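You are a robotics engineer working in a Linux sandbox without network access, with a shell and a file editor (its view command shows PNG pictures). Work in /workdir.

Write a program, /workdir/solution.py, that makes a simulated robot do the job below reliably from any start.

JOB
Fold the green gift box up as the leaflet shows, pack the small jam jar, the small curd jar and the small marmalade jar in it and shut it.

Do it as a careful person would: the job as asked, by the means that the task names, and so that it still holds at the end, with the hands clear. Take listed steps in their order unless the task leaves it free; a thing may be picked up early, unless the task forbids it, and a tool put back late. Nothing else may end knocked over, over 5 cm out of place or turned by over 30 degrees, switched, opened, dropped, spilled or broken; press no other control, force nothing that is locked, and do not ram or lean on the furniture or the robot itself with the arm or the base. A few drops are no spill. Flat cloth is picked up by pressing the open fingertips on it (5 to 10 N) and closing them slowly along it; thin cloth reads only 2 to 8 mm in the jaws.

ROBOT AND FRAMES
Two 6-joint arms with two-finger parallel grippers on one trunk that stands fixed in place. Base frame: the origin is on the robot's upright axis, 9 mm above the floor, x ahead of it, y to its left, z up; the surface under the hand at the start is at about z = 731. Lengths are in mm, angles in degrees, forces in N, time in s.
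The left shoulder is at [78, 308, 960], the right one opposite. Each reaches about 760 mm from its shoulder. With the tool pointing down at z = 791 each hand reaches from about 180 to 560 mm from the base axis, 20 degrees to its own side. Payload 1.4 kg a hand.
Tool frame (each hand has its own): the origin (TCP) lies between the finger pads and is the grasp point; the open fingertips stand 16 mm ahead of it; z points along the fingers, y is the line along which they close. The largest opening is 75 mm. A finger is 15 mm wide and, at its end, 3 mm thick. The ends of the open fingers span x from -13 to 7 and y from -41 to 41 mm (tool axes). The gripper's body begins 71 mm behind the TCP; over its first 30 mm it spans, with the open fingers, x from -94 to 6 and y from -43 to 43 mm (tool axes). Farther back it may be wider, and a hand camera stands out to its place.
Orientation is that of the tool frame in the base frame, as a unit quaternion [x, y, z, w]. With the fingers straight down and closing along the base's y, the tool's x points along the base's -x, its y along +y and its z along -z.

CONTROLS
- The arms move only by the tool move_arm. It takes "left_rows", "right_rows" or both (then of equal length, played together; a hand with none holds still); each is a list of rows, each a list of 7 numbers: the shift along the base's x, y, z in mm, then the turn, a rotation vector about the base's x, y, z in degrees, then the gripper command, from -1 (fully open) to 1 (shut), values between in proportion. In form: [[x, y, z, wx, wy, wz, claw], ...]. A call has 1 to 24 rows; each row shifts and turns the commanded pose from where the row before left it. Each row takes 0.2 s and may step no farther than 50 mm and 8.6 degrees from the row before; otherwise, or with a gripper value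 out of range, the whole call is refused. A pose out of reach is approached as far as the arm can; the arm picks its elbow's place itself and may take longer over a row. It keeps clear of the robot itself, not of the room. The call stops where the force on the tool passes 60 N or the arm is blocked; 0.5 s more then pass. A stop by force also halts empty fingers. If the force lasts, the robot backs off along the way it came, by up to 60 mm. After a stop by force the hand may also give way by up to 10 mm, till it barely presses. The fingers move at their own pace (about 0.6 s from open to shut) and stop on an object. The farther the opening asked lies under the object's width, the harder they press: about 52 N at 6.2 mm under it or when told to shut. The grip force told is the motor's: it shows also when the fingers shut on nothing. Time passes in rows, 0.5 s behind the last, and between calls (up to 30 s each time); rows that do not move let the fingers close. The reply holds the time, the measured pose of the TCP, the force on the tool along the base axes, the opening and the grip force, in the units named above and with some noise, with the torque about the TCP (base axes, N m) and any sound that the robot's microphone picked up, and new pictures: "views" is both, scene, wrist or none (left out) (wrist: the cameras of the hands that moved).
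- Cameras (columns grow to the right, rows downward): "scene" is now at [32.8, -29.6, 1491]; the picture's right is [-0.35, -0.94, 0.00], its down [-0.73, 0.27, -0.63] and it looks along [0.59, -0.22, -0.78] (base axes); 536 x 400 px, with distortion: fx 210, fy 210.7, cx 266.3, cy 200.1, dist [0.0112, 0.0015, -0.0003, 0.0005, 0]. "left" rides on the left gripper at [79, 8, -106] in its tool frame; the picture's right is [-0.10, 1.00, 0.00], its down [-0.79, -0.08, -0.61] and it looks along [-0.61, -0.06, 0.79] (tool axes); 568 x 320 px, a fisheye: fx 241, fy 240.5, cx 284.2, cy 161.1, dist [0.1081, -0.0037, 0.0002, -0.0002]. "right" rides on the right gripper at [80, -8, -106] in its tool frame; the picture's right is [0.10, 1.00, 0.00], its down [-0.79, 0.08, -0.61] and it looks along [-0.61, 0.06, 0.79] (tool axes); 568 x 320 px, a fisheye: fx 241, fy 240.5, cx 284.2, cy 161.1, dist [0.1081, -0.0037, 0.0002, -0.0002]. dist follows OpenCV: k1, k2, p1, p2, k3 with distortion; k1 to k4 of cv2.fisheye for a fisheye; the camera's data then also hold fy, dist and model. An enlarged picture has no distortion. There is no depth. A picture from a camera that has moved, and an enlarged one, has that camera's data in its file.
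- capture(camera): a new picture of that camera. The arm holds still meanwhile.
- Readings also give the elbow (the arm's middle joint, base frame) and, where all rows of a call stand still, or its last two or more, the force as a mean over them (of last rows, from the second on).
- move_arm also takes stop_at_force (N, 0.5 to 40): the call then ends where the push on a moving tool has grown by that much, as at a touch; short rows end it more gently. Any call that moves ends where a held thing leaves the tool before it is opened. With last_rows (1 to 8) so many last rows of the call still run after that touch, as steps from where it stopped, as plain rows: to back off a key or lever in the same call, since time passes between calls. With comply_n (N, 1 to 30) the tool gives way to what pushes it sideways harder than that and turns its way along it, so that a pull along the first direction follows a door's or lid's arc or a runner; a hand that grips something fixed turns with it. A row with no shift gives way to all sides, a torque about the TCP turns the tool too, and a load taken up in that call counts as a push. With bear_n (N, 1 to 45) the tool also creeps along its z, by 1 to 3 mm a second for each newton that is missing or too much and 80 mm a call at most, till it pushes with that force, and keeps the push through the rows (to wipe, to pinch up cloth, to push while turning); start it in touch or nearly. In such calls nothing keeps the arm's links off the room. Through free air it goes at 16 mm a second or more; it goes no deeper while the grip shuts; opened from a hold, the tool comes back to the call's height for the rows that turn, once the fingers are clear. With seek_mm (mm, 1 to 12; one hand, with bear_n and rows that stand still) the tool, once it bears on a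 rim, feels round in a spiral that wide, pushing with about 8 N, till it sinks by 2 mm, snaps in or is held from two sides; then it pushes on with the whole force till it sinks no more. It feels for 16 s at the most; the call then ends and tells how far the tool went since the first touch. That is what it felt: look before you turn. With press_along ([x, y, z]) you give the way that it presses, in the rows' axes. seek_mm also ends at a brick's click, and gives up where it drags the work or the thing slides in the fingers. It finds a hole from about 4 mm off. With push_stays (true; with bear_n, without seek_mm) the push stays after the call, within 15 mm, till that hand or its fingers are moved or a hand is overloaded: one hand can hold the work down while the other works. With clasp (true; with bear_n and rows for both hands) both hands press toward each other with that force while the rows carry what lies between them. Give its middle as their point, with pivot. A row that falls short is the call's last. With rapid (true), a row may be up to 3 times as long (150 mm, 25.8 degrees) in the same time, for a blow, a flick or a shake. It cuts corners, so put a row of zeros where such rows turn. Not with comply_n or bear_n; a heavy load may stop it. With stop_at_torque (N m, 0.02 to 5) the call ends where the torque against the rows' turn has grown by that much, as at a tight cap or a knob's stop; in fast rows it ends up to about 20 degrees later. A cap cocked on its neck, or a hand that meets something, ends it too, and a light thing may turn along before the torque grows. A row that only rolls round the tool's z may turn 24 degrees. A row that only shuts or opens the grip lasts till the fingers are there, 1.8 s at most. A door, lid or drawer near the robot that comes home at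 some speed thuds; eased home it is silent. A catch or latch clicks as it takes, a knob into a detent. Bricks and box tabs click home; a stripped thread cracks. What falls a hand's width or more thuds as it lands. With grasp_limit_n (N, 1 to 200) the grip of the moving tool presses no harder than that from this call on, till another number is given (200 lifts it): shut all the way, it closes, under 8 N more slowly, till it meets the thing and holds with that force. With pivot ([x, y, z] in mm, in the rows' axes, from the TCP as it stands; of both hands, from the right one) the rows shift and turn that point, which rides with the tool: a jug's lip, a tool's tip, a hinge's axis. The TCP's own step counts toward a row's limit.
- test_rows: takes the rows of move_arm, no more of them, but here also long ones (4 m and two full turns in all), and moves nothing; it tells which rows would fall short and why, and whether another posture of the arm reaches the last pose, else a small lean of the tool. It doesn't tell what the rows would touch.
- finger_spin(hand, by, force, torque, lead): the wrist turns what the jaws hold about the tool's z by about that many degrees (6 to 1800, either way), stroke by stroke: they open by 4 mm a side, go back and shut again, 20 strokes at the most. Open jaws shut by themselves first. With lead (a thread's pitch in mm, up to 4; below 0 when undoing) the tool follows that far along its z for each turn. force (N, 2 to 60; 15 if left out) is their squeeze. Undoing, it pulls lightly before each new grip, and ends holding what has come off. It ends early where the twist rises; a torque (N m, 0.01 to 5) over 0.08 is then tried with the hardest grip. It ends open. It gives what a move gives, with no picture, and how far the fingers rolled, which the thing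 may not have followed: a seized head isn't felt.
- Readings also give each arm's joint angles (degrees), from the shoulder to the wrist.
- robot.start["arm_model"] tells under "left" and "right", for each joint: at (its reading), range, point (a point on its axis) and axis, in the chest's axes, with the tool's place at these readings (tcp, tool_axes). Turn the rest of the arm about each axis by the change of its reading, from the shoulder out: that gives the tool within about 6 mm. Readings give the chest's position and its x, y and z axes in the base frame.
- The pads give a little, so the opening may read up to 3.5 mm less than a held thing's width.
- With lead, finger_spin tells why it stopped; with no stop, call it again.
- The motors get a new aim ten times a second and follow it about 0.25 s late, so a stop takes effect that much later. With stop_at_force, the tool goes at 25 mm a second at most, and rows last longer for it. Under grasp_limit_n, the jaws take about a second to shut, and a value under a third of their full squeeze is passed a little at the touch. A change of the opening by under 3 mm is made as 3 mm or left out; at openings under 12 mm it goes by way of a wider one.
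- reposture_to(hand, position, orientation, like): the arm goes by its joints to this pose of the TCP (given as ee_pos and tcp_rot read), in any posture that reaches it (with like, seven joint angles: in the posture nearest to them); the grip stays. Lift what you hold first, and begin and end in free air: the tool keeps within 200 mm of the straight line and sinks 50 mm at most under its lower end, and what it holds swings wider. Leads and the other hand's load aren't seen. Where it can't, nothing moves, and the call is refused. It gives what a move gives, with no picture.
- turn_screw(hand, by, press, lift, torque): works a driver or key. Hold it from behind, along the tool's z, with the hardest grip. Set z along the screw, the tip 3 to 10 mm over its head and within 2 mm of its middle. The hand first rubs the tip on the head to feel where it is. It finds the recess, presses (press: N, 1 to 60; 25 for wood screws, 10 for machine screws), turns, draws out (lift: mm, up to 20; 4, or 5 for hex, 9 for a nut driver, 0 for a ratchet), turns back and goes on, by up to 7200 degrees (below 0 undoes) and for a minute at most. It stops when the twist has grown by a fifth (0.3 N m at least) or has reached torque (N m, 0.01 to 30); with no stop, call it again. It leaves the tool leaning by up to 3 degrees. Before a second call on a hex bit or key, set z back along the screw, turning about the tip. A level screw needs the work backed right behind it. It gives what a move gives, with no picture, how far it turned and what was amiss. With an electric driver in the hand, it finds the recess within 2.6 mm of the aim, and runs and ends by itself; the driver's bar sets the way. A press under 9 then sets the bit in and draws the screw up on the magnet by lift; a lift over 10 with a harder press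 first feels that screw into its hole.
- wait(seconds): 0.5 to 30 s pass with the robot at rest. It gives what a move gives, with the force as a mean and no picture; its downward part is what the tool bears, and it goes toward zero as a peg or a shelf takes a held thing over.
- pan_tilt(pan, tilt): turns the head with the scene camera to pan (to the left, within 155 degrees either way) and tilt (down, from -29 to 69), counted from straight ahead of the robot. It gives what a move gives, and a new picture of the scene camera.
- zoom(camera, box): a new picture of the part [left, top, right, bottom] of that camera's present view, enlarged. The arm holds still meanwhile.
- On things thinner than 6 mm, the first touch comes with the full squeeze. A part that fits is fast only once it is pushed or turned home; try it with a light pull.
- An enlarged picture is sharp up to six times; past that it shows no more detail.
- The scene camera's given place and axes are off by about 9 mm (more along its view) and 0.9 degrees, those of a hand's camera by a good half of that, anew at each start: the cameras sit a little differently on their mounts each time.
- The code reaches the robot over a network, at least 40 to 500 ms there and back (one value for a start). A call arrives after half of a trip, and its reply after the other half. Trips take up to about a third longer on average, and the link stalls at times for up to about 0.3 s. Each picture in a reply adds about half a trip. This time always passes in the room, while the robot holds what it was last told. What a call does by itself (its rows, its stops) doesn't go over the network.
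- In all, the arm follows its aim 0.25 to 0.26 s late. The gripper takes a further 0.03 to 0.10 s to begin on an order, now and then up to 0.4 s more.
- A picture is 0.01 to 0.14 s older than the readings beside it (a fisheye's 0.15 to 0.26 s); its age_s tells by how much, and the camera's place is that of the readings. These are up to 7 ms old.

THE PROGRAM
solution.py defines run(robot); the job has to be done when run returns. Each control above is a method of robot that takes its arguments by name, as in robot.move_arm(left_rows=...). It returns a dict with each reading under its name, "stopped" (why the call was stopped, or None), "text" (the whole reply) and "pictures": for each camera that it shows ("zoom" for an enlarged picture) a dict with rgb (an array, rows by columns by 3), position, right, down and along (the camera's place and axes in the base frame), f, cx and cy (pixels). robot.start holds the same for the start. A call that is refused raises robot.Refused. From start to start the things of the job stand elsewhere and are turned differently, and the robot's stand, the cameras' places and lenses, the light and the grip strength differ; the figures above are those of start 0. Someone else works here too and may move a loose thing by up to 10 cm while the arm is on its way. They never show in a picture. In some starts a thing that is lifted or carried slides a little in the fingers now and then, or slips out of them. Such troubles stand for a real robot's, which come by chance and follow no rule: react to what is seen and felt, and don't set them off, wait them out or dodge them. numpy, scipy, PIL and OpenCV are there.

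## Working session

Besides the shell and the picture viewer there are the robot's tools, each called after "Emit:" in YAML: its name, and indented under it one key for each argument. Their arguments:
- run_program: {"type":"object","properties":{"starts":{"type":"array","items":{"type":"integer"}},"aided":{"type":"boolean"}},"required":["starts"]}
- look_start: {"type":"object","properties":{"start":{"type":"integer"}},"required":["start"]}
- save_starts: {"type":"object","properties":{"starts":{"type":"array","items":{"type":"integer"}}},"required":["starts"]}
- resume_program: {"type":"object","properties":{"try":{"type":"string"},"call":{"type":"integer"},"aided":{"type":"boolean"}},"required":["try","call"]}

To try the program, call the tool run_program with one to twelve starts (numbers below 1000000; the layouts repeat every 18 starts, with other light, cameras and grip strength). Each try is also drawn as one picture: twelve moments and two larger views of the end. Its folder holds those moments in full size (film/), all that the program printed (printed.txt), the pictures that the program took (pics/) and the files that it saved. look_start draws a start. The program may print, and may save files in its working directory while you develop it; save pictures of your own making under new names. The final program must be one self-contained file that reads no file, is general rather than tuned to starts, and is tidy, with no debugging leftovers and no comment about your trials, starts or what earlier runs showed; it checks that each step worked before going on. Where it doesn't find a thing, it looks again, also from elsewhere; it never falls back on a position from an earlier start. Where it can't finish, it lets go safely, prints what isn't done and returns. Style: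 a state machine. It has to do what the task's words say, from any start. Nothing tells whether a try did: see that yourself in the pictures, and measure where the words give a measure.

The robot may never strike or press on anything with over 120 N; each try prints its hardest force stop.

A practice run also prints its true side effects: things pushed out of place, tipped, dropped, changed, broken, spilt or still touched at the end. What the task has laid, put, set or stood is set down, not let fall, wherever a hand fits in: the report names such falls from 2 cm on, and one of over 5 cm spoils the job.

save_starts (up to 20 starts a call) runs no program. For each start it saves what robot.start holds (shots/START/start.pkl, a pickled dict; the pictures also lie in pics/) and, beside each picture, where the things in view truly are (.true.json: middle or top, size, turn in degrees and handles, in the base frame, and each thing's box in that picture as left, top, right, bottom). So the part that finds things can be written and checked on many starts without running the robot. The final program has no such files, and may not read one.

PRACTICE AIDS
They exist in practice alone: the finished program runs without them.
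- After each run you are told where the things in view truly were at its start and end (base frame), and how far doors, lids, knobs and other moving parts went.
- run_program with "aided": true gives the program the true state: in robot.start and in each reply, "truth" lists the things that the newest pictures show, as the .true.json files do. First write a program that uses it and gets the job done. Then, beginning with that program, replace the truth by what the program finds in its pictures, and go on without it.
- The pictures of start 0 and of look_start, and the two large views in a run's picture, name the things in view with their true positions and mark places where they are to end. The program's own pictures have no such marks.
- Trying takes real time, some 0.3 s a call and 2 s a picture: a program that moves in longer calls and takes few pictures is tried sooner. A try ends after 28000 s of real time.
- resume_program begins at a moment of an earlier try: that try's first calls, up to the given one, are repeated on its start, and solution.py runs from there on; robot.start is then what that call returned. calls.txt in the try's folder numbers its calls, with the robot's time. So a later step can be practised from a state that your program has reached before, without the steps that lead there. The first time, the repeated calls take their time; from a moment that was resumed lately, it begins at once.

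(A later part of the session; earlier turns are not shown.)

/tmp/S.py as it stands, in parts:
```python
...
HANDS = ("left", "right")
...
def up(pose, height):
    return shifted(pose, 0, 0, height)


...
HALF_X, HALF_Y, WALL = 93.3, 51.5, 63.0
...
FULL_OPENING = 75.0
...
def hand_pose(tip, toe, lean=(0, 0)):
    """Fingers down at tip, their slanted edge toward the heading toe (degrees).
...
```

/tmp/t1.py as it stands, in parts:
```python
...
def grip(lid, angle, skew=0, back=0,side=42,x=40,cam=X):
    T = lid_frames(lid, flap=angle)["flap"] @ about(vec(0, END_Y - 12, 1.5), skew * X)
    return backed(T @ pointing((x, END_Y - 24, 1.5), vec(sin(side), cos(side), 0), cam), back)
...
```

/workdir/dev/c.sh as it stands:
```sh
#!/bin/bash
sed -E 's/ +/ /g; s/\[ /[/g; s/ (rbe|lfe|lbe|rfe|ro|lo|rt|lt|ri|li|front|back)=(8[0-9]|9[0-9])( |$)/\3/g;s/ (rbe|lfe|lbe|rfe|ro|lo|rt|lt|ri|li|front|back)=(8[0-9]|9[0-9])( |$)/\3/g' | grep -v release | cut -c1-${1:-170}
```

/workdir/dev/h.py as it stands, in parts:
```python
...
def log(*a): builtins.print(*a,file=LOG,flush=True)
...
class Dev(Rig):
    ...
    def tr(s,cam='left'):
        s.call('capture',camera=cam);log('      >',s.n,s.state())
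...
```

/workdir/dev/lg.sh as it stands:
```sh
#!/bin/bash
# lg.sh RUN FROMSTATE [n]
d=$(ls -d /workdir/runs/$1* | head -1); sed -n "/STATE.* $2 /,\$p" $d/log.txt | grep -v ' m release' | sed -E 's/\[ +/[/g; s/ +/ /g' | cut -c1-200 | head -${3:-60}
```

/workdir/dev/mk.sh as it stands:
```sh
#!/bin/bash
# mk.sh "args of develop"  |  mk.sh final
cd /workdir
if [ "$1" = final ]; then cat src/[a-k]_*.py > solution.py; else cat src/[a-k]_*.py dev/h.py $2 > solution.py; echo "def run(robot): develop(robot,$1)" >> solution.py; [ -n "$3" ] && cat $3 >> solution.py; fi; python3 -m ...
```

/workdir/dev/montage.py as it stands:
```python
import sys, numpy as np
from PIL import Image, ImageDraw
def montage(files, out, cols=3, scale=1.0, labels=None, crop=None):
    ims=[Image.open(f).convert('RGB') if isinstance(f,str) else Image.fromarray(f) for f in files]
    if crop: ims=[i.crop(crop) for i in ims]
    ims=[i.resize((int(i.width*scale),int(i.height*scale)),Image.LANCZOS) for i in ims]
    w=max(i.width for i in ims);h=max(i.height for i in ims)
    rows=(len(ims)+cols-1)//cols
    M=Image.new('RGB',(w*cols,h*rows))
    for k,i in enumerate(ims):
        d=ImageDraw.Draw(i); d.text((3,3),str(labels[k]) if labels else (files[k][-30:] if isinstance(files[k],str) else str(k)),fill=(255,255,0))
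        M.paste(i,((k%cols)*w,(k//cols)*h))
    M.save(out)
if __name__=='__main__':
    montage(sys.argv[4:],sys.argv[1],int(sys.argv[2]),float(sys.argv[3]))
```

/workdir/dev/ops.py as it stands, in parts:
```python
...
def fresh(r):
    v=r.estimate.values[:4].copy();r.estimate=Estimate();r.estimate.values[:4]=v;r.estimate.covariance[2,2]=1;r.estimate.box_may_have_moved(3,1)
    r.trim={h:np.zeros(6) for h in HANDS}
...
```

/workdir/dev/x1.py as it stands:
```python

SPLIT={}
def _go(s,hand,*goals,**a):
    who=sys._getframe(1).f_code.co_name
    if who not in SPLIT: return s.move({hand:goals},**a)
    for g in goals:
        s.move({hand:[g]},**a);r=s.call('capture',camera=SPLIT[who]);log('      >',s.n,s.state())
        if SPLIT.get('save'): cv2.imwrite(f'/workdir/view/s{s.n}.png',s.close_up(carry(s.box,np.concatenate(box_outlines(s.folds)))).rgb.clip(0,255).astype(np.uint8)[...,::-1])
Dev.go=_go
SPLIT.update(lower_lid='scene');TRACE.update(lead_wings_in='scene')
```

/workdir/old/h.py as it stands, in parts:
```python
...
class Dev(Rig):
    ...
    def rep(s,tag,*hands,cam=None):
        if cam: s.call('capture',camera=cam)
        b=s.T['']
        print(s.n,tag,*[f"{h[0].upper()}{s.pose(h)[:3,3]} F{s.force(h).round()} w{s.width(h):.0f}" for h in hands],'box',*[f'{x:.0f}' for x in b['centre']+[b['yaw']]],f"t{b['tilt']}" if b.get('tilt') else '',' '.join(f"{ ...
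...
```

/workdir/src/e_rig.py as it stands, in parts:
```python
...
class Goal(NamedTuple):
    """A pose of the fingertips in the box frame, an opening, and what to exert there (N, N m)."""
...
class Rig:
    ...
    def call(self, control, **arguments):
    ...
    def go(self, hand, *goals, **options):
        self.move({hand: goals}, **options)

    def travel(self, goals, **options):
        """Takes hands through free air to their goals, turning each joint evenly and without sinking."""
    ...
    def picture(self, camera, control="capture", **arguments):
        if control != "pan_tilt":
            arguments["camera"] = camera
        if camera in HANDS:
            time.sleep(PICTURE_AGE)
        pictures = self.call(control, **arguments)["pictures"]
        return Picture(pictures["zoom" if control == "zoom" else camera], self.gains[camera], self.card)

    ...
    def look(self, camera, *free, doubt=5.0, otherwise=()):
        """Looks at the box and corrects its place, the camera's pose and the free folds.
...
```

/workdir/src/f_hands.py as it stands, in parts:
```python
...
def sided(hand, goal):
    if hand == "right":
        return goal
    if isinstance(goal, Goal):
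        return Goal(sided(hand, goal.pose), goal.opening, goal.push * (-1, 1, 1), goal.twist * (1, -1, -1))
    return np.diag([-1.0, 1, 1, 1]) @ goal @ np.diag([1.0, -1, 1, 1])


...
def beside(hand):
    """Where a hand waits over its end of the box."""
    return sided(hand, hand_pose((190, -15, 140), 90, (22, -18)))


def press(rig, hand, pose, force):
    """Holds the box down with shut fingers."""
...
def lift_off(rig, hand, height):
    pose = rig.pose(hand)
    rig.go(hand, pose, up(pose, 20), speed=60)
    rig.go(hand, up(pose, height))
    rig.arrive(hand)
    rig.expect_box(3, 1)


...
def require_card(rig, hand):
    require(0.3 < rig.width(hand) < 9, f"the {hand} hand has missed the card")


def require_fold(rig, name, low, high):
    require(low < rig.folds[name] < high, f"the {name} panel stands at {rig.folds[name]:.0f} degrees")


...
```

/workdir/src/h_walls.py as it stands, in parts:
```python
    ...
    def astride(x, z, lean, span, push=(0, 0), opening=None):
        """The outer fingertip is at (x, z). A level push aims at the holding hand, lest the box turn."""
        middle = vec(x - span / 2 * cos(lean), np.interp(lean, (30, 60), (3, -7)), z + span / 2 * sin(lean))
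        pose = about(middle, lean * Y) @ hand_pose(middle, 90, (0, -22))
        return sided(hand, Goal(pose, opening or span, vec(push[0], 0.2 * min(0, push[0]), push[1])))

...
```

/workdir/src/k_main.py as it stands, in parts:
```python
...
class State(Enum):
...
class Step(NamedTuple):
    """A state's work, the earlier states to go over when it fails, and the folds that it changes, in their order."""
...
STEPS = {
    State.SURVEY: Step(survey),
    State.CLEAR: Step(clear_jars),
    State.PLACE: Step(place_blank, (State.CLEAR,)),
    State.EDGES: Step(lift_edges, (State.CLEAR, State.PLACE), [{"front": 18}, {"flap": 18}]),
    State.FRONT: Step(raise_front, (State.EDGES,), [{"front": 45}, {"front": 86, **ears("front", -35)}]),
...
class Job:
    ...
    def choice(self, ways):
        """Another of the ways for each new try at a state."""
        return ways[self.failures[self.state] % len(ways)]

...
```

```bash
cd /workdir && python3 - <<'E'
import sys; sys.path.insert(0,'dev'); from ed import F
f=F('j_')
f.rep('''    """The flap is folded far over, and the lid pulled upright by it."""''','''    """The open fingers draw the lid upright, where the flap can't slip out of them, and then fold it far over."""''')
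f.rep('''    rig.go(hand, grip(lid, flap, skew), None, Goal(grip(lid - 10, flap + skew + 10), 0), speed=100, rest=3)
    require_card(rig, hand)
    rig.go(hand, grip(-52, 100), grip(-60, 128), speed=100, rest=1)
''','''    upright = grip(0, flap, 20 - flap)
    rig.go(hand, grip(lid, flap, skew), None, grip(lid / 2, flap, 25 - lid / 2 - flap), upright, Goal(upright, 0),
           speed=100, rest=3)
    require_card(rig, hand)
    rig.go(hand, grip(-18, 40), grip(-36, 70), grip(-52, 100), grip(-60, 128), speed=100, rest=1)
''')
E
echo "TRACE.update(fold_flap='scene',lead_wings_in='scene')" > dev/x1.py
dev/mk.sh "resume=('146_start95',479),most=3" dev/x1.py; dev/lg.sh 146_start101 SQUARE 100 | dev/c.sh 150 | grep -v 'lift_off\|m press'
```

```text
STATE 812 SQUARE box 435 13 -90 lw=90 lfe=89 flap=58 lid=44 rw=88
STATE 812 TUCK box 435 13 -90 lw=90 lfe=89 flap=58 lid=44 rw=88
 813 m tuck_flap L[-191 -15 140] lag[1 0 0] F[0 0 0] w0.0 R[191 -14 140] lag[-1 -1 0] F[0 0 0] w70.3
 815 look press l #197 177/223 err[-7.9 -2. ] -0.2
 818 m tuck_flap R[27 -23 153] lag[1 -2 -2] F[0 0 -1] w70.3
 819 look tuck_flap r #198 106/124 err[-8.8 -0.4] -0.1 lid=44/44 flap=58/58
 820 m tuck_flap R[27 -26 126] lag[1 1 0] F[0 0 -1] w70.3 L[-93 -9 59] lag[5 5 7] F[1 0 -26] w0.0
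 821 m tuck_flap R[28 -25 110] lag[0 5 2] F[0 1 0] w67.5 L[-93 -9 59] lag[5 5 7] F[0 -1 -26] w0.0
 822 m tuck_flap R[30 -21 98] lag[-2 8 5] F[0 3 -1] w61.2 L[-93 -9 59] lag[5 5 7] F[0 -1 -26] w0.0
 823 m tuck_flap R[31 -20 89] lag[-3 13 10] F[-1 4 -1] w49.3 L[-92 -10 59] lag[4 6 7] F[0 -2 -26] w0.0
 824 look glance r #199 81/119 err[-4.8 -7.8] -1.0 lid=66/67 flap=93/92
!! Trying to tuck the flap in: the flap wouldn't pass inside the front wall.
STATE 832 RECOVER box 460 15 -76 flap=58 lw=90 lid=44 rw=88 front=90
 833 m search_box L[-427 -178 240] lag[-1 1 0] F[0 0 0] w14.0 R[453 -178 241] lag[-1 1 -1] F[0 0 0] w63.3
 835 look search_box s #201 189/217 err[-9.1 -2.5] -0.6 lid=83 flap=84
 836 m look_at_lid L[-192 -13 137] lag[2 -2 3] F[0 0 -1] w14.0 R[189 -15 142] lag[1 0 -2] F[-1 0 -1] w63.3
 837 m look_at_lid R[151 -25 39] lag[-1 0 1] F[0 -1 0] w74.9
 838 look look_at_lid r #208 145/177 err[-8.4 -0.6] -0.6 lid=43/44 flap=59/58
 839 m look_at_lid R[188 -15 139] lag[2 0 1] F[1 0 1] w74.9
STATE 839 LID box 460 15 -76 rw=88 lw=90 lo=90 flap=58 lid=44
STATE 839 SQUARE box 460 15 -76 rw=88 lw=90 lo=90 flap=58 lid=44
 840 m shove_box L[-190 -15 137] lag[0 0 3] F[0 0 1] w0.0 R[189 -15 140] lag[1 0 0] F[1 0 1] w0.0
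 841 m shove_box L[-130 -3 22] lag[3 3 0] F[3 0 -3] w0.0 R[127 -4 19] lag[0 4 3] F[-1 0 0] w0.0
 842 m shove_box L[-63 7 26] lag[-6 -3 -8] F[7 -2 -2] w0.0 R[118 -39 20] lag[3 -2 -2] F[-5 1 1] w0.0
 843 m shove_box L[-189 -13 141] lag[-1 -2 -1] F[-1 -1 2] w0.0 R[189 -15 140] lag[1 0 0] F[1 -1 2] w0.0
 844 look turn_box r #214 199/221 err[-7.3 0.3] -0.2 lid=42/44
STATE 844 TUCK box 453 -15 -90 rw=88 lw=90 lo=90 flap=58 lid=44
 845 m tuck_flap L[-189 -14 142] lag[-1 -1 -2] F[0 0 0] w0.0 R[190 -13 140] lag[0 -2 0] F[0 0 1] w0.0
 847 look press l #215 175/208 err[-8.3 -1.2] -0.1
 850 m tuck_flap R[26 -25 150] lag[2 0 1] F[0 0 0] w70.3
 851 look tuck_flap r #216 107/127 err[-9. 0.] 0.3 lid=44/44 flap=58/58
 852 m tuck_flap R[28 -26 126] lag[0 1 0] F[0 0 -1] w70.3 L[-93 -10 58] lag[5 6 8] F[0 0 -25] w0.0
 853 m tuck_flap R[29 -25 109] lag[-1 5 2] F[0 1 0] w67.2 L[-93 -10 58] lag[5 6 8] F[0 -1 -25] w0.0
 854 m tuck_flap R[29 -20 99] lag[-1 7 4] F[0 3 -1] w61.9 L[-93 -11 58] lag[5 7 8] F[0 -1 -25] w0.0
 855 m tuck_flap R[32 -16 89] lag[-4 9 10] F[0 3 0] w49.3 L[-93 -11 58] lag[5 7 8] F[0 -2 -25] w0.0
 856 look glance r #217 102/123 err[-6.5 -6.1] -0.6 lid=67/68 flap=87/87
!! Trying to tuck the flap in: the flap wouldn't pass inside the front wall.
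STATE 864 RECOVER box 481 -10 -75 flap=58 lw=90 lid=44 rw=88 rt=94 back=91
 865 m search_box L[-457 -191 242] lag[0 -1 -2] F[-1 0 -1] w14.0 R[422 -198 242] lag[1 1 -2] F[1 0 -1] w63.0
 867 look search_box s #219 201/234 err[-9.7 -3.6] -0.7 lid=47 flap=54
 868 m look_at_lid L[-191 -14 140] lag[1 -1 0] F[1 1 -2] w14.0 R[190 -11 140] lag[0 -4 0] F[0 0 0] w63.0
 869 m look_at_lid R[152 -24 39] lag[-2 -1 1] F[-1 2 0] w74.9
 870 look look_at_lid r #226 139/179 err[-9. -1.5] -0.6 lid=43/44 flap=58
 871 m look_at_lid R[190 -19 139] lag[0 4 1] F[0 0 0] w74.9
STATE 871 LID box 481 -10 -75 lw=90 rw=88 ro=90 flap=58 lid=44
STATE 871 SQUARE box 481 -10 -75 lw=90 rw=88 ro=90 flap=58 lid=44
 872 m shove_box L[-189 -15 140] lag[-1 0 0] F[1 0 -1] w0.0 R[190 -15 141] lag[0 0 -1] F[0 -1 0] w0.0
 873 m shove_box L[-129 -4 20] lag[1 4 2] F[1 0 -1] w0.0 R[127 -1 20] lag[1 1 2] F[-1 0 0] w0.0
 874 m shove_box L[-93 -7 25] lag[-6 0 -7] F[7 -2 -1] w0.0 R[89 -51 21] lag[1 -5 -3] F[-6 1 0] w0.0
 875 m shove_box L[-190 -15 141] lag[0 0 -1] F[-1 0 1] w0.0 R[189 -15 139] lag[1 0 1] F[1 -1 3] w0.0
 876 look turn_box r #232 215/238 err[-6.6 0.5] -0.6 lid=42/44
STATE 876 TUCK box 453 -17 -88 rw=88 lw=90 lo=90 flap=58 lid=44
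 877 m tuck_flap L[-191 -15 141] lag[1 0 -1] F[0 0 1] w0.0 R[189 -14 140] lag[1 -1 0] F[0 -1 1] w0.0
 879 look press l #233 182/213 err[-7.8 -0.7] -0.4
 882 m tuck_flap R[27 -24 150] lag[1 0 0] F[0 0 0] w70.0
 883 look tuck_flap r #234 110/128 err[-9.2 -0.1] -0.1 lid=44/44 flap=59/58
 884 m tuck_flap R[26 -26 125] lag[2 1 0] F[0 0 -1] w70.0 L[-93 -10 58] lag[5 6 8] F[0 0 -26] w0.0
 885 m tuck_flap R[28 -25 110] lag[0 6 2] F[0 2 0] w67.2 L[-93 -10 58] lag[5 6 8] F[0 -1 -25] w0.0
 886 m tuck_flap R[30 -21 98] lag[-2 7 5] F[0 3 -1] w61.9 L[-93 -11 58] lag[5 7 8] F[0 -1 -25] w0.0
 887 m tuck_flap R[32 -19 88] lag[-4 11 10] F[0 3 -1] w49.3 L[-93 -10 58] lag[5 6 8] F[0 -2 -25] w0.0
 888 look glance r #235 82/115 err[-4.5 -8.6] -1.2 lid=65/67 flap=94/93
!! Trying to tuck the flap in: the flap wouldn't pass inside the front wall.
STATE 896 RECOVER box 479 -12 -74 flap=58 lw=90 lid=44 rw=88 rt=94
 897 m search_box L[-463 -181 240] lag[-1 2 0] F[0 0 -1] w14.0 R[417 -211 238] lag[-2 2 2] F[0 0 2] w63.3
 899 look search_box s #237 200/235 err[-9.1 -3.1] -0.7 lid=48 flap=52
 900 m look_at_lid L[-189 -14 140] lag[-1 -1 0] F[1 0 -1] w14.0 R[190 -11 143] lag[0 -4 -3] F[-1 1 -1] w63.3
 901 m look_at_lid R[150 -25 39] lag[0 0 1] F[0 0 0] w74.9
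 902 look look_at_lid r #244 128/168 err[-8.7 -1.5] -0.6 lid=43/44 flap=58
 903 m look_at_lid R[190 -19 137] lag[0 4 3] F[0 0 1] w74.9
STATE 903 LID box 479 -12 -74 lw=90 rw=88 ro=90 flap=58 lid=44
STATE 903 SQUARE box 479 -12 -74 lw=90 rw=88 ro=90 flap=58 lid=44
 904 m shove_box L[-189 -16 137] lag[-1 1 3] F[0 0 1] w0.0 R[189 -16 138] lag[1 1 2] F[0 0 1] w0.0
 905 m shove_box L[-130 -4 21] lag[3 4 1] F[2 0 -2] w0.0 R[126 -3 21] lag[1 3 1] F[-1 0 0] w0.0
 906 m shove_box L[-95 -4 26] lag[-5 1 -7] F[7 -2 -2] w0.0 R[87 -46 23] lag[0 -9 -5] F[-6 1 0] w0.0
 907 m shove_box L[-191 -13 141] lag[1 -2 -1] F[-1 -1 1] w0.0 R[190 -13 140] lag[0 -2 0] F[1 -1 2] w0.0
 908 look turn_box r #250 215/237 err[-6.9 -0. ] -0.9 lid=42/44
STATE 908 TUCK box 455 -16 -86 rw=88 lw=90 lo=90 flap=58 lid=44
 909 m tuck_flap L[-192 -14 140] lag[2 -1 0] F[0 0 0] w0.0 R[191 -14 141] lag[-1 -1 -1] F[0 0 0] w0.0
 911 look press l #251 180/212 err[-7.9 -0.8] -0.8
 914 m tuck_flap R[26 -23 155] lag[2 -2 -4] F[0 0 -2] w69.6
 915 look tuck_flap r #252 106/126 err[-8.1 0.1] 0.4 lid=45/44 flap=58/58
 916 m tuck_flap R[27 -27 125] lag[1 1 0] F[0 0 -1] w69.6 L[-93 -10 58] lag[5 6 8] F[0 0 -26] w0.0
 917 m tuck_flap R[28 -26 110] lag[0 5 1] F[0 1 -1] w69.6 L[-93 -11 58] lag[5 7 8] F[0 -1 -26] w0.0
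 918 m tuck_flap R[30 -21 99] lag[-2 7 4] F[0 3 -1] w61.2 L[-92 -11 58] lag[4 7 8] F[0 -1 -26] w0.0
 919 m tuck_flap R[32 -13 92] lag[-4 6 6] F[-1 3 -2] w50.0 L[-94 -12 58] lag[6 8 8] F[1 -2 -26] w0.0
 920 look glance r #253 90/121 err[-7.2 -6.3] -0.6 lid=64/65 flap=89/88
!! Trying to tuck the flap in: the flap wouldn't pass inside the front wall.
END 928 None box 483 -8 -70 flap=58 lw=90 lid=44 rw=88 rt=94 cpu 526
```

Emit:
resume_program:
  try: "146_start95"
  call: 479
  aided: true

```text
start 95: the program ran to its end; ended at 1297 s after 104 calls; force stops 0; side effects: none; picture: runs/156_start95/film.png
truly, at the start (base frame, mm): green gift box middle [425.0, 128.0, 737.0], turned 39.0 degrees; small jam jar middle [357.0, 434.0, 755.0], turned 6.0 degrees; green gift box inside top [422.0, 131.0, 738.0], turned 39.0 degrees; small curd jar middle [539.0, 411.0, 755.0], turned 66.0 degrees; small marmalade jar middle [448.0, -106.0, 755.0], turned -112.0 degrees; green gift box left inner wall middle [274.0, 7.0, 737.0], turned to -0.0 degrees (shut 90.0, open 0.0); green gift box left wall top middle [300.0, 28.0, 737.0], turned to -0.0 degrees (shut 90.0, open 0.0); green gift box left outer wall middle [327.0, 50.0, 737.0], turned to -0.0 degrees (shut 90.0, open 0.0); green gift box left front ear middle [388.0, -6.0, 737.0], turned to -0.0 degrees (shut 90.0, open 0.0); green gift box left back ear middle [286.0, 121.0, 737.0], turned to 0.0 degrees (shut 90.0, open 0.0); green gift box lid middle [321.0, 256.0, 737.0], turned to -0.0 degrees (shut 90.0, open 0.0); green gift box tuck flap middle [273.0, 317.0, 737.0], turned to -0.0 degrees (shut 90.0, open 0.0); green gift box left lid wing middle [240.0, 190.0, 737.0], turned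 to 0.0 degrees (shut 90.0, open 0.0); green gift box back wall middle [372.0, 193.0, 737.0], turned to -0.0 degrees (shut 90.0, open 0.0); green gift box right lid wing middle [403.0, 322.0, 737.0], turned to 0.0 degrees (shut 90.0, open 0.0); green gift box front wall middle [477.0, 64.0, 737.0], turned to 0.0 degrees (shut 90.0, open 0.0)
truly, at the end (base frame, mm): green gift box middle [428.0, -1.0, 737.0], turned -87.0 degrees; small jam jar middle [428.0, 49.0, 758.0], turned -104.0 degrees; green gift box inside top [432.0, -1.0, 738.0], turned -87.0 degrees; small curd jar middle [417.0, -9.0, 758.0], turned -32.0 degrees; green gift box right wall top middle [432.0, -91.0, 800.0], turned to 94.1 degrees (shut 90.0, open 0.0); green gift box left wall top middle [424.0, 89.0, 800.0], turned to 94.1 degrees (shut 90.0, open 0.0); green gift box right front ear middle [403.0, -92.0, 767.0], turned to 89.4 degrees (shut 90.0, open 0.0); green gift box left front ear middle [395.0, 88.0, 767.0], turned to 89.4 degrees (shut 90.0, open 0.0); green gift box right outer wall middle [432.0, -95.0, 769.0], turned to 89.6 degrees (shut 90.0, open 0.0); green gift box left outer wall middle [424.0, 92.0, 769.0], turned to 89.6 degrees (shut 90.0, open 0.0); green gift box right inner wall middle [432.0, -87.0, 769.0], turned to 85.2 degrees (shut 90.0, open 0.0)
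truly, parts that move: green gift box left inner wall turns from 90 (shut) to 0 (open) degrees: -0 at the start, -0 to 103.3 on the way, 85.2 at the end; green gift box left wall top turns from 90 (shut) to 0 (open) degrees: -0 at the start, -0 to 98.6 on the way, 94.1 at the end; green gift box left outer wall turns from 90 (shut) to 0 (open) degrees: -0 at the start, -0 to 90.4 on the way, 89.6 at the end; green gift box left front ear turns from 90 (shut) to 0 (open) degrees: -0 at the start, -77.4 to 172 on the way, 89.4 at the end; green gift box left back ear turns from 90 (shut) to 0 (open) degrees: 0 at the start, -38.3 to 157.1 on the way, 89.5 at the end; green gift box lid turns from 90 (shut) to 0 (open) degrees: -0 at the start, -59.2 to 91.5 on the way, 91.5 at the end; green gift box tuck flap turns from 90 (shut) to 0 (open) degrees: -0 at the start, -0 to 127.4 on the way, 88.1 at the end; green gift box left lid wing turns from 90 (shut) to 0 (open) degrees: 0 at the start, -4.8 to 152.4 on the way, 89 at the end
```

```bash
cd /workdir && cat > dev/last.sh <<'E'
#!/bin/bash
echo $(ls -d /workdir/runs/* | sort -V | tail -1)/log.txt
E
chmod +x dev/last.sh; grep -E 'STATE|!|>|END|fold_flap|LOST|look (unclamp|lower|glance|look_at)' $(dev/last.sh) | dev/c.sh 130
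```

```text
STATE 479 FLAP box 416 -3 -91 rw=54 lw=54 flap=9 li=85 lid=-38
 480 m fold_flap L[-192 -15 139] lag[2 0 1] F[0 0 1] w36.0 R[191 -18 139] lag[-1 3 1] F[1 0 0] w36.0
 > 481 box 416 -3 -91 lw=54 rw=54 lfe=89
 486 m fold_flap R[80 123 210] lag[0 -1 -2] F[-1 1 -1] w51.1
 > 487 box 418 -5 -92 li=85 lw=54 flap=9 rw=54 lid=-38
 488 look fold_flap r #1 238/263 err[-4.6 -2.3] -1.1 lid=-40/-38 flap=13/9
 489 m fold_flap R[38 54 205] lag[2 -5 -9] F[0 0 -1] w2.1
 > 490 box 420 -5 -92 flap=31 lw=54 rw=53 lid=-11
 491 m fold_flap R[36 108 129] lag[4 2 -4] F[1 1 0] w2.1
 > 492 box 423 -4 -91 rw=53 flap=127 lid=-57 lw=54
 493 m fold_flap R[67 0 232] lag[-1 -1 -1] F[2 -2 1] w36.0
 > 494 box 421 -5 -92 lw=54 flap=68 lid=-13 rw=53
 497 m fold_flap L[-190 -14 140] lag[0 -1 0] F[0 0 2] w0.0 R[190 -13 140] lag[0 -2 0] F[0 0 0] w36.0
 > 498 box 421 -5 -92 rw=53 lw=54 ro=90 flap=68 lid=-13
 499 look fold_flap r #2 228/250 err[-2.8 -1.9] -1.6 lid=-13/-13 flap=68/68
STATE 499 LID box 421 -5 -92 rw=53 lw=54 ro=90 flap=68 lid=-13
 509 look unclamp_wing r #6 205/229 err[-3.3 0. ] -1.4 lid=-12/-13 rw=75/76
 > 513 box 424 -15 -100 rw=76 lw=54 lo=90 flap=67 lid=-15
 > 530 box 385 -5 -100 lw=152 rw=141 lid=48 flap=67
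 532 look unclamp_wing l #13 135/178 err[-2.1 -3.5] -0.9 lid=43/44 lw=87/89 rw=148/141
 539 look lower_lid r #16 155/190 err[-2.8 -0.3] -0.9 lid=36/39 flap=68/67 rw=88/88
STATE 541 SQUARE box 380 -4 -105 lw=89 flap=67 lid=39 rw=88
STATE 546 TUCK box 424 2 -88 rw=88 lw=89 lo=90 flap=67 lid=38
 558 look glance r #21 72/92 err[0. -6.2] -1.2 lid=51/54 flap=116/112
 570 look look_at_lid r #22 134/152 err[-0.5 -1.6] -1.0 lid=84/84 flap=98/95
STATE 571 SHUT box 428 -1 -88 rw=89 lw=89 li=85 lid=84 flap=95
 579 look look_at_lid r #28 167/186 err[-0.1 -1.5] -1.6 lid=89/92 flap=98/88
STATE 580 CHECK box 428 -1 -87 ro=90 lw=89 lid=92 flap=88
END 583 None box 428 -1 -87 lfe=89 cpu 107
```

```bash
cd /workdir && python3 - <<'E'
import sys; sys.path.insert(0,'dev'); from ed import F
f=F('j_')
f.cut('''    lid, flap = rig.folds["lid"], rig.folds["flap"]
    skew = 30''','''    require_card(rig, hand)
    rig.go(hand, grip(-18''','''    rig.go(hand, Goal(astride(rig.folds["lid"], 55, 110), 50), astride(rig.folds["lid"], 30, 60))
    rig.look(hand, "lid", "flap", doubt=4)
    lid, upright = rig.folds["lid"], astride(0, 20)
    rig.go(hand, astride(lid, 30), None, astride(lid / 2, 25), upright, Goal(upright, 0), speed=100, rest=3)
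''')
f=F('j_')
f.rep('''    rig.travel({side: beside(side) for side in HANDS})
    press(rig, other, sided(other, hand_pose((87, -14''','''    def astride(lid, lean, back=0):
        return grip(lid, rig.folds["flap"], max(0, lean - lid - rig.folds["flap"]), back)

    rig.travel({side: beside(side) for side in HANDS})
    press(rig, other, sided(other, hand_pose((87, -14''')
f.rep('''    require_fold(rig, "flap", 45, 100)''','''    require_fold(rig, "flap", job.choice((61, 59, 54, 45)), 100)''')
E
grep STATE runs/146_start101/log.txt | cut -c1-60 | sed -n '8,30p'; dev/lg.sh 146_start103 TUCK 80 | dev/c.sh 150 | grep -v 'lift_off\|m look_at'
```

```text
STATE 249 EDGES box 404 -13 -173 front=9
STATE 302 FRONT box 405 -41 -173 flap=15
STATE 315 BACK box 407 -43 -173 front=87 lfe=-39 rfe=-39
STATE 340 TURN box 398 -28 -174 front=78 back=85 lid=-39 fla
STATE 350 EARS box 445 -10 -89 rfe=-33 front=86 lid=-38 back
STATE 400 SIDES box 440 -9 -90 lbe=83 rfe=91 front=69 lfe=91
STATE 431 LEFT_ROLL box 435 -11 -89 rfe=91 front=88 rbe=90 r
STATE 470 RIGHT_ROLL box 434 -12 -92 lt=94 li=86 lo=90 lfe=8
STATE 499 PACK box 430 -7 -93 rt=94 ri=85 ro=90 rfe=89 rbe=8
STATE 542 RECOVER box 430 -7 -93 flap=10 lid=-38 lt=94 li=86
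STATE 545 TURN box 430 -7 -93 rt=94 ro=90 ri=85 lt=94
STATE 545 PACK box 430 -7 -93 rt=94 ro=90 ri=85 lt=94 jam[42
STATE 594 WINGS box 432 -7 -93 rt=94 rfe=89 ro=90 lt=94 ri=8
STATE 604 FLAP box 432 -7 -94 lw=54 rw=54 lt=94 rt=94 lbe=89
STATE 620 RECOVER box 433 -10 -93 lw=53 lt=94 flap=13 rw=54 
STATE 623 TURN box 433 -10 -93 rt=94 rfe=89 rw=54 ro=90 ri=8
STATE 623 FLAP box 433 -10 -93 rt=94 rfe=89 rw=54 ro=90 ri=8
STATE 639 RECOVER box 433 -11 -92 lw=53 lt=94 flap=14 rw=54 
STATE 642 TURN box 433 -11 -92 rt=94 rfe=89 rw=54 ro=90 ri=8
STATE 642 FLAP box 433 -11 -92 rt=94 rfe=89 rw=54 ro=90 ri=8
STATE 658 RECOVER box 433 -12 -91 lw=53 flap=13 lt=94 rw=54 
STATE 661 TURN box 433 -12 -91 rt=94 rfe=89 rw=54 ro=90 ri=8
STATE 661 FLAP box 433 -12 -91 rt=94 rfe=89 rw=54 ro=90 ri=8
STATE 453 TUCK box 408 0 -88 lw=88 rw=88 ro=90 ri=85
 454 m tuck_flap L[-190 -15 141] lag[0 0 -1] F[-1 0 0] w0.0 R[191 -15 140] lag[-1 0 0] F[0 0 0] w0.0
 455 m press L[-89 -4 79] lag[1 0 1] F[1 0 -1] w0.0
 456 look press l #107 185/247 err[-6.1 -1.1] -0.0
 457 m press L[-90 -6 65] lag[2 2 1] F[2 0 -4] w0.0
 458 m press L[-95 -11 57] lag[7 7 9] F[1 0 -25] w0.0
 459 m tuck_flap R[27 -17 154] lag[1 -1 0] F[0 0 -1] w69.8
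 460 look tuck_flap r #108 100/119 err[-6.3 -0.7] -0.2 lid=38/39 flap=69/68
 461 m tuck_flap R[28 -18 129] lag[0 0 0] F[0 0 -1] w66.7 L[-96 -12 57] lag[8 8 9] F[1 0 -25] w0.0
 462 m tuck_flap R[28 -18 115] lag[0 2 2] F[0 1 0] w66.7 L[-95 -12 57] lag[7 8 9] F[1 0 -25] w0.0
 463 m tuck_flap R[29 -13 105] lag[-1 3 3] F[0 2 -1] w61.2 L[-95 -13 57] lag[7 9 9] F[1 -1 -25] w0.0
 464 m tuck_flap R[30 -12 96] lag[-2 8 7] F[0 3 -1] w48.8 L[-95 -13 57] lag[7 9 9] F[1 -2 -25] w0.0
 465 look glance r #109 86/100 err[-3.3 -6.7] -0.4 lid=49/53 flap=113/114
 466 m tuck_flap R[30 -22 76] lag[-2 7 8] F[0 3 -1] w48.8 L[-95 -13 57] lag[7 9 9] F[1 -2 -25] w0.0
 467 m tuck_flap R[28 -33 78] lag[0 -1 2] F[0 -2 -3] w58.1 L[-96 -12 57] lag[8 8 9] F[1 1 -26] w0.0
 468 m tuck_flap R[27 -39 64] lag[1 -3 1] F[0 0 -5] w67.9 L[-97 -11 57] lag[9 7 9] F[1 0 -26] w0.0
 469 m tuck_flap R[30 -40 58] lag[-2 -1 6] F[0 -1 -8] w67.9 L[-96 -12 57] lag[8 8 9] F[1 0 -26] w0.0
 470 m tuck_flap R[29 -38 61] lag[1 -2 -2] F[-1 1 -2] w74.9
 477 look look_at_lid r #110 143/156 err[-6. -0.7] -0.2 lid=79 flap=98
STATE 478 SHUT box 409 -1 -87 lw=89 rw=89 rfe=89
 479 m press_lid R[-1 -37 141] lag[1 -1 -1] F[0 0 -1] w0.0
 480 m press_lid R[3 -44 62] lag[-3 6 3] F[-1 1 -3] w0.0
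 481 m press_lid R[5 -46 58] lag[-5 8 7] F[0 0 -14] w0.0
 486 look look_at_lid r #116 131/153 err[-6. -0.2] -0.9 lid=84 flap=99
!! Trying to press the lid home: the lid panel stands at 84 degrees.
STATE 495 RECOVER box 409 -2 -86 lw=89 rw=89 ro=90
 496 m search_box L[-450 -129 241] lag[0 0 -1] F[0 0 0] w14.0 R[427 -176 240] lag[2 0 0] F[0 0 0] w74.5
 498 look search_box s #122 204/232 err[-4.9 -0.1] -0.8 lid=76 flap=99
 501 look look_at_lid r #129 123/139 err[-5.7 0. ] -0.8 lid=84 flap=99/95
STATE 502 LID box 409 -2 -86 lw=89 rw=89 rfe=89 lid=84
STATE 502 TUCK box 409 -2 -86 lw=89 rw=89 rfe=89 lid=84
STATE 502 SHUT box 409 -2 -86 lw=89 rw=89 rfe=89 lid=84
 503 m press_lid R[0 -38 141] lag[0 0 -1] F[0 0 -1] w0.0
 504 m press_lid R[4 -42 61] lag[-4 4 4] F[-1 1 -3] w0.0
 505 m press_lid R[6 -45 57] lag[-6 7 8] F[0 0 -19] w0.0
 510 look look_at_lid r #135 131/146 err[-6. -0.5] -1.0 lid=85 flap=99/94
!! Trying to press the lid home: the lid panel stands at 85 degrees.
STATE 519 RECOVER box 409 -2 -86 lw=89 rw=89 rfe=89 lid=85
 520 m search_box L[-449 -130 241] lag[-1 1 -1] F[-1 0 -1] w28.1 R[428 -176 239] lag[1 0 1] F[0 0 0] w74.9
 522 look search_box s #141 201/224 err[-4.7 -0. ] -0.7 lid=76 flap=99
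 525 look look_at_lid r #148 137/149 err[-5.1 -0.3] -0.8 lid=84 flap=100/94
STATE 526 LID box 409 -2 -86 lw=89 rw=89 li=85 lid=85
STATE 526 TUCK box 409 -2 -86 lw=89 rw=89 li=85 lid=85
STATE 526 SHUT box 409 -2 -86 lw=89 rw=89 li=85 lid=85
 527 m press_lid R[-1 -37 139] lag[1 -1 1] F[0 0 0] w0.0
 528 m press_lid R[3 -43 61] lag[-3 5 4] F[-1 1 -3] w0.0
 529 m press_lid R[7 -49 54] lag[-7 11 11] F[1 0 -24] w0.0
 534 look look_at_lid r #154 120/134 err[-5.5 -1. ] -1.0 lid=85 flap=100/94
!! Trying to press the lid home: the lid panel stands at 85 degrees.
STATE 543 RECOVER box 405 -3 -85 lw=89 rw=89 li=85 lid=85
 544 m search_box L[-453 -118 241] lag[0 0 -1] F[0 0 0] w42.1 R[423 -181 240] lag[1 1 0] F[0 0 0] w74.9
 546 look search_box s #160 175/197 err[-6.3 -0.8] -0.3 lid=90 flap=88
```

```bash
cd /workdir && for d in runs/146_start{95,97,104} runs/143_start{91,94,96,98,100} runs/156*; do echo $d; sed -n '/STATE.* SHUT/,$p' $d/log.txt | grep -E 'press_lid|!|STATE.* (SHUT|CHECK)' | dev/c.sh 110 | sed -n '1p;3,7p'; done; cat > dev/x2.py <<'E'
def press_lid(job):
    rig, hand = job.rig, "right"
    def shot(k):
        rig.tr('left');cv2.imwrite(f'/workdir/view/p{k}.png',rig.picture('left','zoom',box=[160,60,420,260]).rgb.clip(0,255).astype(np.uint8)[...,::-1])
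    rig.travel({'left': Goal(sided('left', hand_pose((150, -25, 40), 90, (66, -20))), FULL_OPENING)})
    k=0
    for y,f in ((-38,14),(-22,14)):
        home = hand_pose((0, y, WALL + 2), 90, (10, -10))
        rig.travel({hand: Goal(up(home, 75), 0)})
        rig.go(hand, Goal(home, push=-2 * Z), speed=30)
        shot(k)
        rig.go(hand, Goal(home, push=-f * Z), speed=40, rest=5)
        shot(k+1)
        lift_off(rig, hand, 75)
        shot(k+2);k+=3
STEPS[State.SHUT]=Step(press_lid)
E
dev/mk.sh "resume=('146_start103',478),until='CHECK',most=1" dev/x2.py
```

```text
runs/146_start95
STATE 625 SHUT box 421 17 -85 rw=89 lw=90 ri=85 lid=85
 627 m press_lid R[4 -42 61] lag[-4 4 4] F[-1 0 -2] w0.0
 628 m press_lid R[5 -45 57] lag[-5 7 8] F[0 0 -13] w0.0
STATE 634 CHECK box 421 17 -85 lo=90 rw=89 lw=90 lid=92
runs/146_start97
STATE 558 SHUT box 414 26 -100 lo=90 rw=89 lw=89
 560 m press_lid R[4 -40 62] lag[-4 2 3] F[-1 0 -3] w0.0
 561 m press_lid R[5 -40 60] lag[-5 2 5] F[-1 0 -14] w0.0
STATE 567 CHECK box 414 26 -100 ro=90 lw=89 rw=89
runs/146_start104
STATE 531 SHUT box 398 11 -96 rfe=89 rw=89 lw=89
 533 m press_lid R[6 -43 61] lag[-6 5 4] F[-1 0 -3] w0.0
 534 m press_lid R[7 -43 59] lag[-7 5 6] F[0 0 -14] w0.0
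STATE 540 CHECK box 398 11 -96 ro=90 lw=89 rw=89
runs/143_start91
STATE 527 SHUT box 405 18 -96 lfe=89 lw=89 rw=89
 529 m press_lid R[6 -42 62] lag[-6 4 3] F[-1 0 -3] w0.0
 530 m press_lid R[7 -42 60] lag[-7 4 5] F[-1 0 -15] w0.0
STATE 536 CHECK box 405 18 -96 ro=90 lw=89 rw=89
runs/143_start94
STATE 568 SHUT box 397 -1 -92 rw=89 lfe=89 lw=89
 570 m press_lid R[4 -42 63] lag[-4 4 2] F[-1 0 -3] w0.0
 571 m press_lid R[7 -42 60] lag[-7 4 5] F[-1 0 -15] w0.0
STATE 577 CHECK box 397 -1 -92 rw=89 rbe=90 lw=89
runs/143_start96
STATE 578 SHUT box 404 6 -94 ro=90 lw=89 rw=89 lid=92 flap=88
 580 m press_lid R[5 -41 61] lag[-5 3 4] F[-1 0 -3] w0.0
 581 m press_lid R[6 -43 59] lag[-6 5 6] F[0 0 -14] w0.0
STATE 587 CHECK box 404 6 -94 ro=90 lw=89 rw=89 lid=92
runs/143_start98
STATE 566 SHUT box 398 5 -100 ro=90 lw=89 rw=89
 568 m press_lid R[4 -40 62] lag[-4 2 3] F[-1 1 -3] w0.0
 569 m press_lid R[6 -41 59] lag[-6 3 6] F[-1 0 -14] w0.0
STATE 575 CHECK box 398 5 -100 rfe=89 rw=89 lw=89
runs/143_start100
STATE 623 SHUT box 385 3 -90 ro=90 lw=89 rw=89 lid=89 flap=91
 625 m press_lid R[4 -43 63] lag[-4 5 2] F[-1 0 -3] w0.0
 626 m press_lid R[7 -42 60] lag[-7 4 5] F[0 0 -14] w0.0
STATE 632 CHECK box 385 3 -90 ro=90 lw=89 rw=89 lid=92
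runs/156_start95
STATE 571 SHUT box 428 -1 -88 rw=89 lw=89 li=85 lid=84 flap=95
 573 m press_lid R[4 -43 61] lag[-4 5 4] F[-1 1 -3] w0.0
 574 m press_lid R[6 -45 57] lag[-6 7 8] F[0 0 -13] w0.0
STATE 580 CHECK box 428 -1 -87 ro=90 lw=89 lid=92 flap=88
```

Emit:
resume_program:
  try: "146_start103"
  call: 478
  aided: true

```text
start 103: the program ran to its end; ended at 1142 s after 23 calls; force stops 0; side effects: none; picture: runs/157_start103/film.png
truly, at the start (base frame, mm): green gift box middle [363.0, 27.0, 743.0], turned -177.0 degrees; small jam jar middle [570.0, 295.0, 762.0], turned 24.0 degrees; green gift box inside top [363.0, 23.0, 745.0], turned -177.0 degrees; small curd jar middle [475.0, 206.0, 762.0], turned -15.0 degrees; small marmalade jar middle [351.0, -322.0, 762.0], turned -1.0 degrees; green gift box right back ear middle [254.0, -60.0, 743.0], turned to 0.0 degrees (shut 90.0, open 0.0); green gift box right lid wing middle [266.0, -142.0, 743.0], turned to 0.0 degrees (shut 90.0, open 0.0); green gift box back wall middle [367.0, -56.0, 743.0], turned to -0.0 degrees (shut 90.0, open 0.0); green gift box right outer wall middle [238.0, 21.0, 743.0], turned to -0.0 degrees (shut 90.0, open 0.0); green gift box lid middle [371.0, -137.0, 743.0], turned to -0.0 degrees (shut 90.0, open 0.0); green gift box right wall top middle [203.0, 20.0, 743.0], turned to -0.0 degrees (shut 90.0, open 0.0); green gift box right inner wall middle [169.0, 18.0, 743.0], turned to -0.0 degrees (shut 90.0, open 0.0); green gift box tuck flap middle [374.0, -215.0, 743.0], turned to -0.0 degrees (shut 90.0, open 0.0); green gift box right front ear middle [247.0, 103.0, 743.0], turned to -0.0 degrees (shut 90.0, open 0.0); green gift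 box front wall middle [359.0, 110.0, 743.0], turned to 0.0 degrees (shut 90.0, open 0.0); green gift box left back ear middle [479.0, -49.0, 743.0], turned to 0.0 degrees (shut 90.0, open 0.0)
truly, at the end (base frame, mm): green gift box middle [410.0, -1.0, 743.0], turned -87.0 degrees; green gift box left front ear middle [375.0, 87.0, 774.0], turned to 89.4 degrees (shut 90.0, open 0.0); green gift box left outer wall middle [404.0, 92.0, 775.0], turned to 89.6 degrees (shut 90.0, open 0.0); green gift box left wall top middle [404.0, 89.0, 806.0], turned to 94.2 degrees (shut 90.0, open 0.0); green gift box left inner wall middle [405.0, 85.0, 775.0], turned to 85.2 degrees (shut 90.0, open 0.0); green gift box left lid wing middle [404.0, 81.0, 787.0], turned to 88.9 degrees (shut 90.0, open 0.0); green gift box lid middle [411.0, -1.0, 810.0], turned to 85.0 degrees (shut 90.0, open 0.0); green gift box tuck flap middle [361.0, -4.0, 785.0], turned to 94.3 degrees (shut 90.0, open 0.0); green gift box front wall middle [358.0, -5.0, 774.0], turned to 89.3 degrees (shut 90.0, open 0.0); green gift box right wall top middle [415.0, -91.0, 806.0], turned to 94.1 degrees (shut 90.0, open 0.0); green gift box right lid wing middle [414.0, -84.0, 787.0], turned to 88.9 degrees (shut 90.0, open 0.0); green gift box back wall middle [461.0, 2.0, 775.0], turned to 91.0 degrees (shut 90.0, open 0.0); green gift box right inner wall middle [415.0, -88.0, 775.0], turned to 85.2 degrees (shut 90.0, open 0.0); green gift box right outer wall middle [416.0, -95.0, 775.0], turned to 89.6 degrees (shut 90.0, open 0.0); leaflet middle [731.0, -187.0, 874.0], turned -122.0 degrees
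truly, parts that move: green gift box right back ear turns from 90 (shut) to 0 (open) degrees: 0 at the start, -74.5 to 171.6 on the way, 89.5 at the end; green gift box right lid wing turns from 90 (shut) to 0 (open) degrees: 0 at the start, 0 to 146.1 on the way, 88.9 at the end; green gift box back wall turns from 90 (shut) to 0 (open) degrees: -0 at the start, -0 to 160.2 on the way, 91 at the end; green gift box right outer wall turns from 90 (shut) to 0 (open) degrees: -0 at the start, -0 to 90.4 on the way, 89.6 at the end; green gift box lid turns from 90 (shut) to 0 (open) degrees: -0 at the start, -72.6 to 91.5 on the way, 85 at the end; green gift box right wall top turns from 90 (shut) to 0 (open) degrees: -0 at the start, -0 to 99.1 on the way, 94.1 at the end; green gift box right inner wall turns from 90 (shut) to 0 (open) degrees: -0 at the start, -0 to 104.5 on the way, 85.2 at the end; green gift box tuck flap turns from 90 (shut) to 0 (open) degrees: -0 at the start, -0 to 133 on the way, 94.3 at the end
```

```bash
cd /workdir && cat $(dev/last.sh) | sed -E 's/ +/ /g' | cut -c1-150; python3 dev/montage.py view/m.png 3 0.8 view/p[0-5].png
```

```text
STATE 478 SHUT box 409 -1 -87 lt=94 rt=94 lw=89 lo=90 rw=89 lfe=89 li=85 ro=90 rfe=89 lbe=90 ri=85
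 479 m press_lid L[-149 -27 39] lag[-1 2 1] F[-2 -1 1] w74.9
 480 m press_lid R[ 0 -38 141] lag[ 0 0 -1] F[ 0 0 -1] w0.0
 481 m press_lid R[ 4 -44 61] lag[-4 6 4] F[-1 1 -3] w0.0
 > 482 box 410 -1 -87 front=89 flap=88 lid=92 lfe=89 lo=90 lt=94 li=85 lw=89 lbe=90 rt=94 rfe=89
 484 m press_lid R[ 4 -45 58] lag[-4 7 7] F[ 0 0 -13] w0.0
 > 485 box 410 -1 -87 front=89 flap=88 lid=92 lfe=89 lo=90 lt=94 li=85 lw=89 lbe=90 rt=94 rfe=89
 487 m lift_off R[ 4 -45 79] lag[ 0 0 -1] F[0 0 1] w0.0
 488 m lift_off R[ 4 -46 134] lag[ 0 1 -1] F[0 0 1] w0.0
 > 489 box 410 -1 -87 lfe=89 lo=90 lt=94 li=85 lw=89 lbe=90 lid=85 flap=94 front=89 rt=94 rw=89
 491 m press_lid R[ 0 -22 140] lag[0 0 0] F[0 0 0] w0.0
 492 m press_lid R[ 3 -27 62] lag[-3 5 3] F[ 0 0 -3] w0.0
 > 493 box 410 -2 -87 lid=92 flap=88 front=89 lfe=89 lo=90 lt=94 li=85 lw=89 rt=94 rw=89 back=91
 495 m press_lid R[ 4 -28 59] lag[-4 6 6] F[ 0 0 -13] w0.0
 > 496 box 410 -2 -87 lid=92 flap=88 front=89 lfe=89 lo=90 lt=94 li=85 lw=89 rt=94 rw=89 back=91
 498 m lift_off R[ 3 -28 78] lag[1 0 1] F[0 0 2] w0.0
 499 m lift_off R[ 2 -28 134] lag[2 0 0] F[1 0 1] w0.0
 > 500 box 410 -1 -87 lfe=89 lo=90 lt=94 li=85 lw=89 lid=85 lbe=90 flap=94 front=89 rt=94 rw=89
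STATE 501 CHECK box 410 -1 -87 lfe=89 lo=90 lt=94 li=85 lw=89 lid=85 lbe=90 flap=94 front=89 rt=94 rw=89
END 501 State.CHECK box 410 -1 -87 lfe=89 lo=90 lt=94 li=85 lw=89 lid=85 lbe=90 flap=94 front=89 rt=94 rw=89 cpu 0
```

View /workdir/view/m.png

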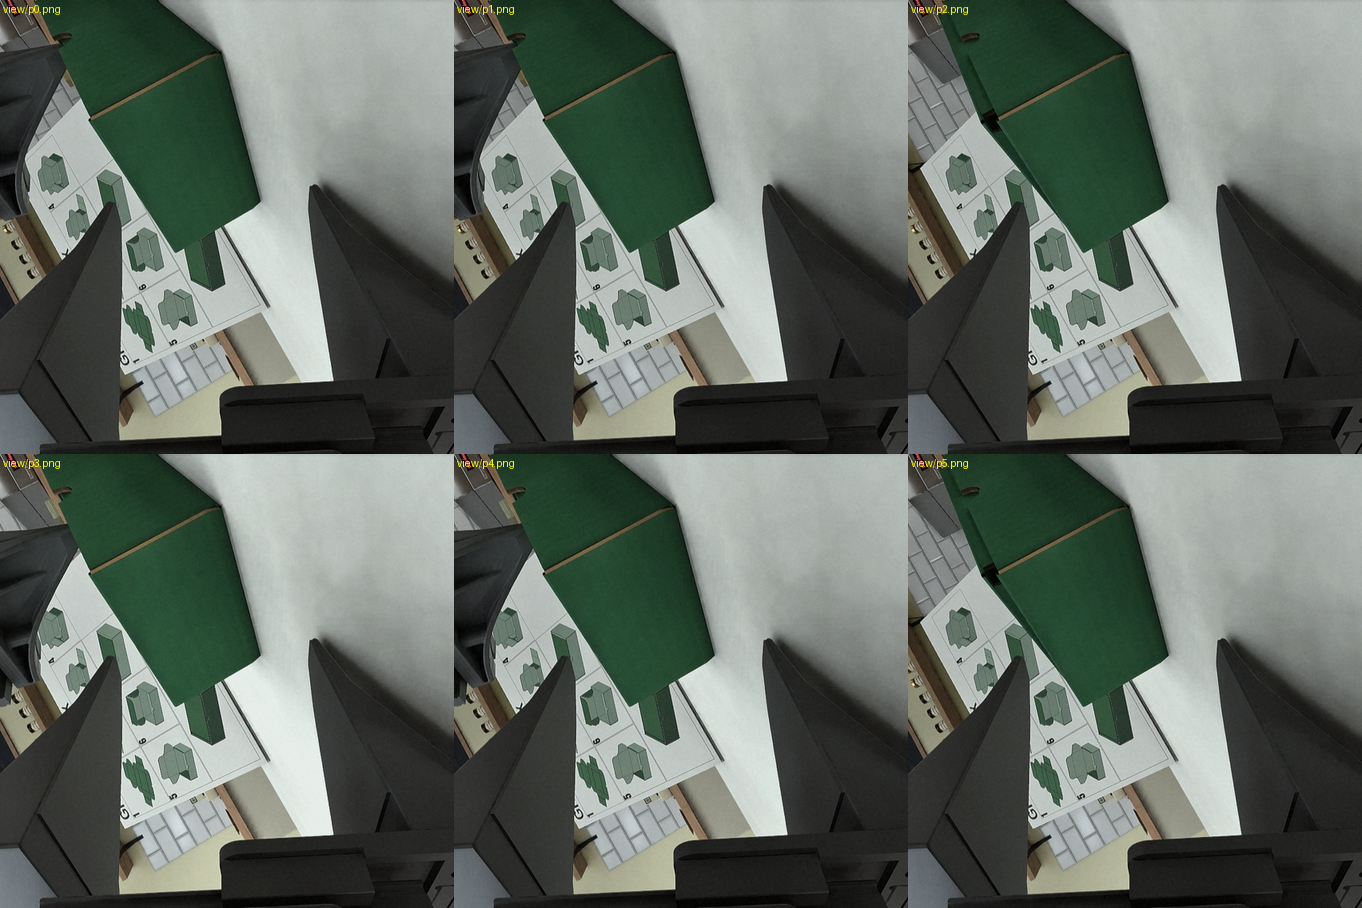

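```bash
cd /workdir && cat > dev/x2.py <<'E'
def press_lid(job):
    rig, hand = job.rig, "right"
    rig.travel({'left': Goal(sided('left', hand_pose((150, -25, 40), 90, (66, -20))), FULL_OPENING)})
    for n in (1,2,4):
        home = hand_pose((0, -30, WALL + 2), 90, (10, -10))
        rig.travel({hand: Goal(up(home, 75), 0)})
        rig.go(hand, Goal(home, push=-2 * Z), speed=30)
        rig.go(hand, Goal(home, push=-14 * Z), speed=40, rest=5)
        for _ in range(n): rig.call('wait',seconds=20)
        lift_off(rig, hand, 75)
        rig.tr('left');log(rig.fresh['lid']['now'])
        rig.call('wait',seconds=10)
        rig.tr('left');log(rig.fresh['lid']['now'])
STEPS[State.SHUT]=Step(press_lid)
E
dev/mk.sh "resume=('146_start103',478),until='CHECK',most=1" dev/x2.py
```

```text
(no output)
```

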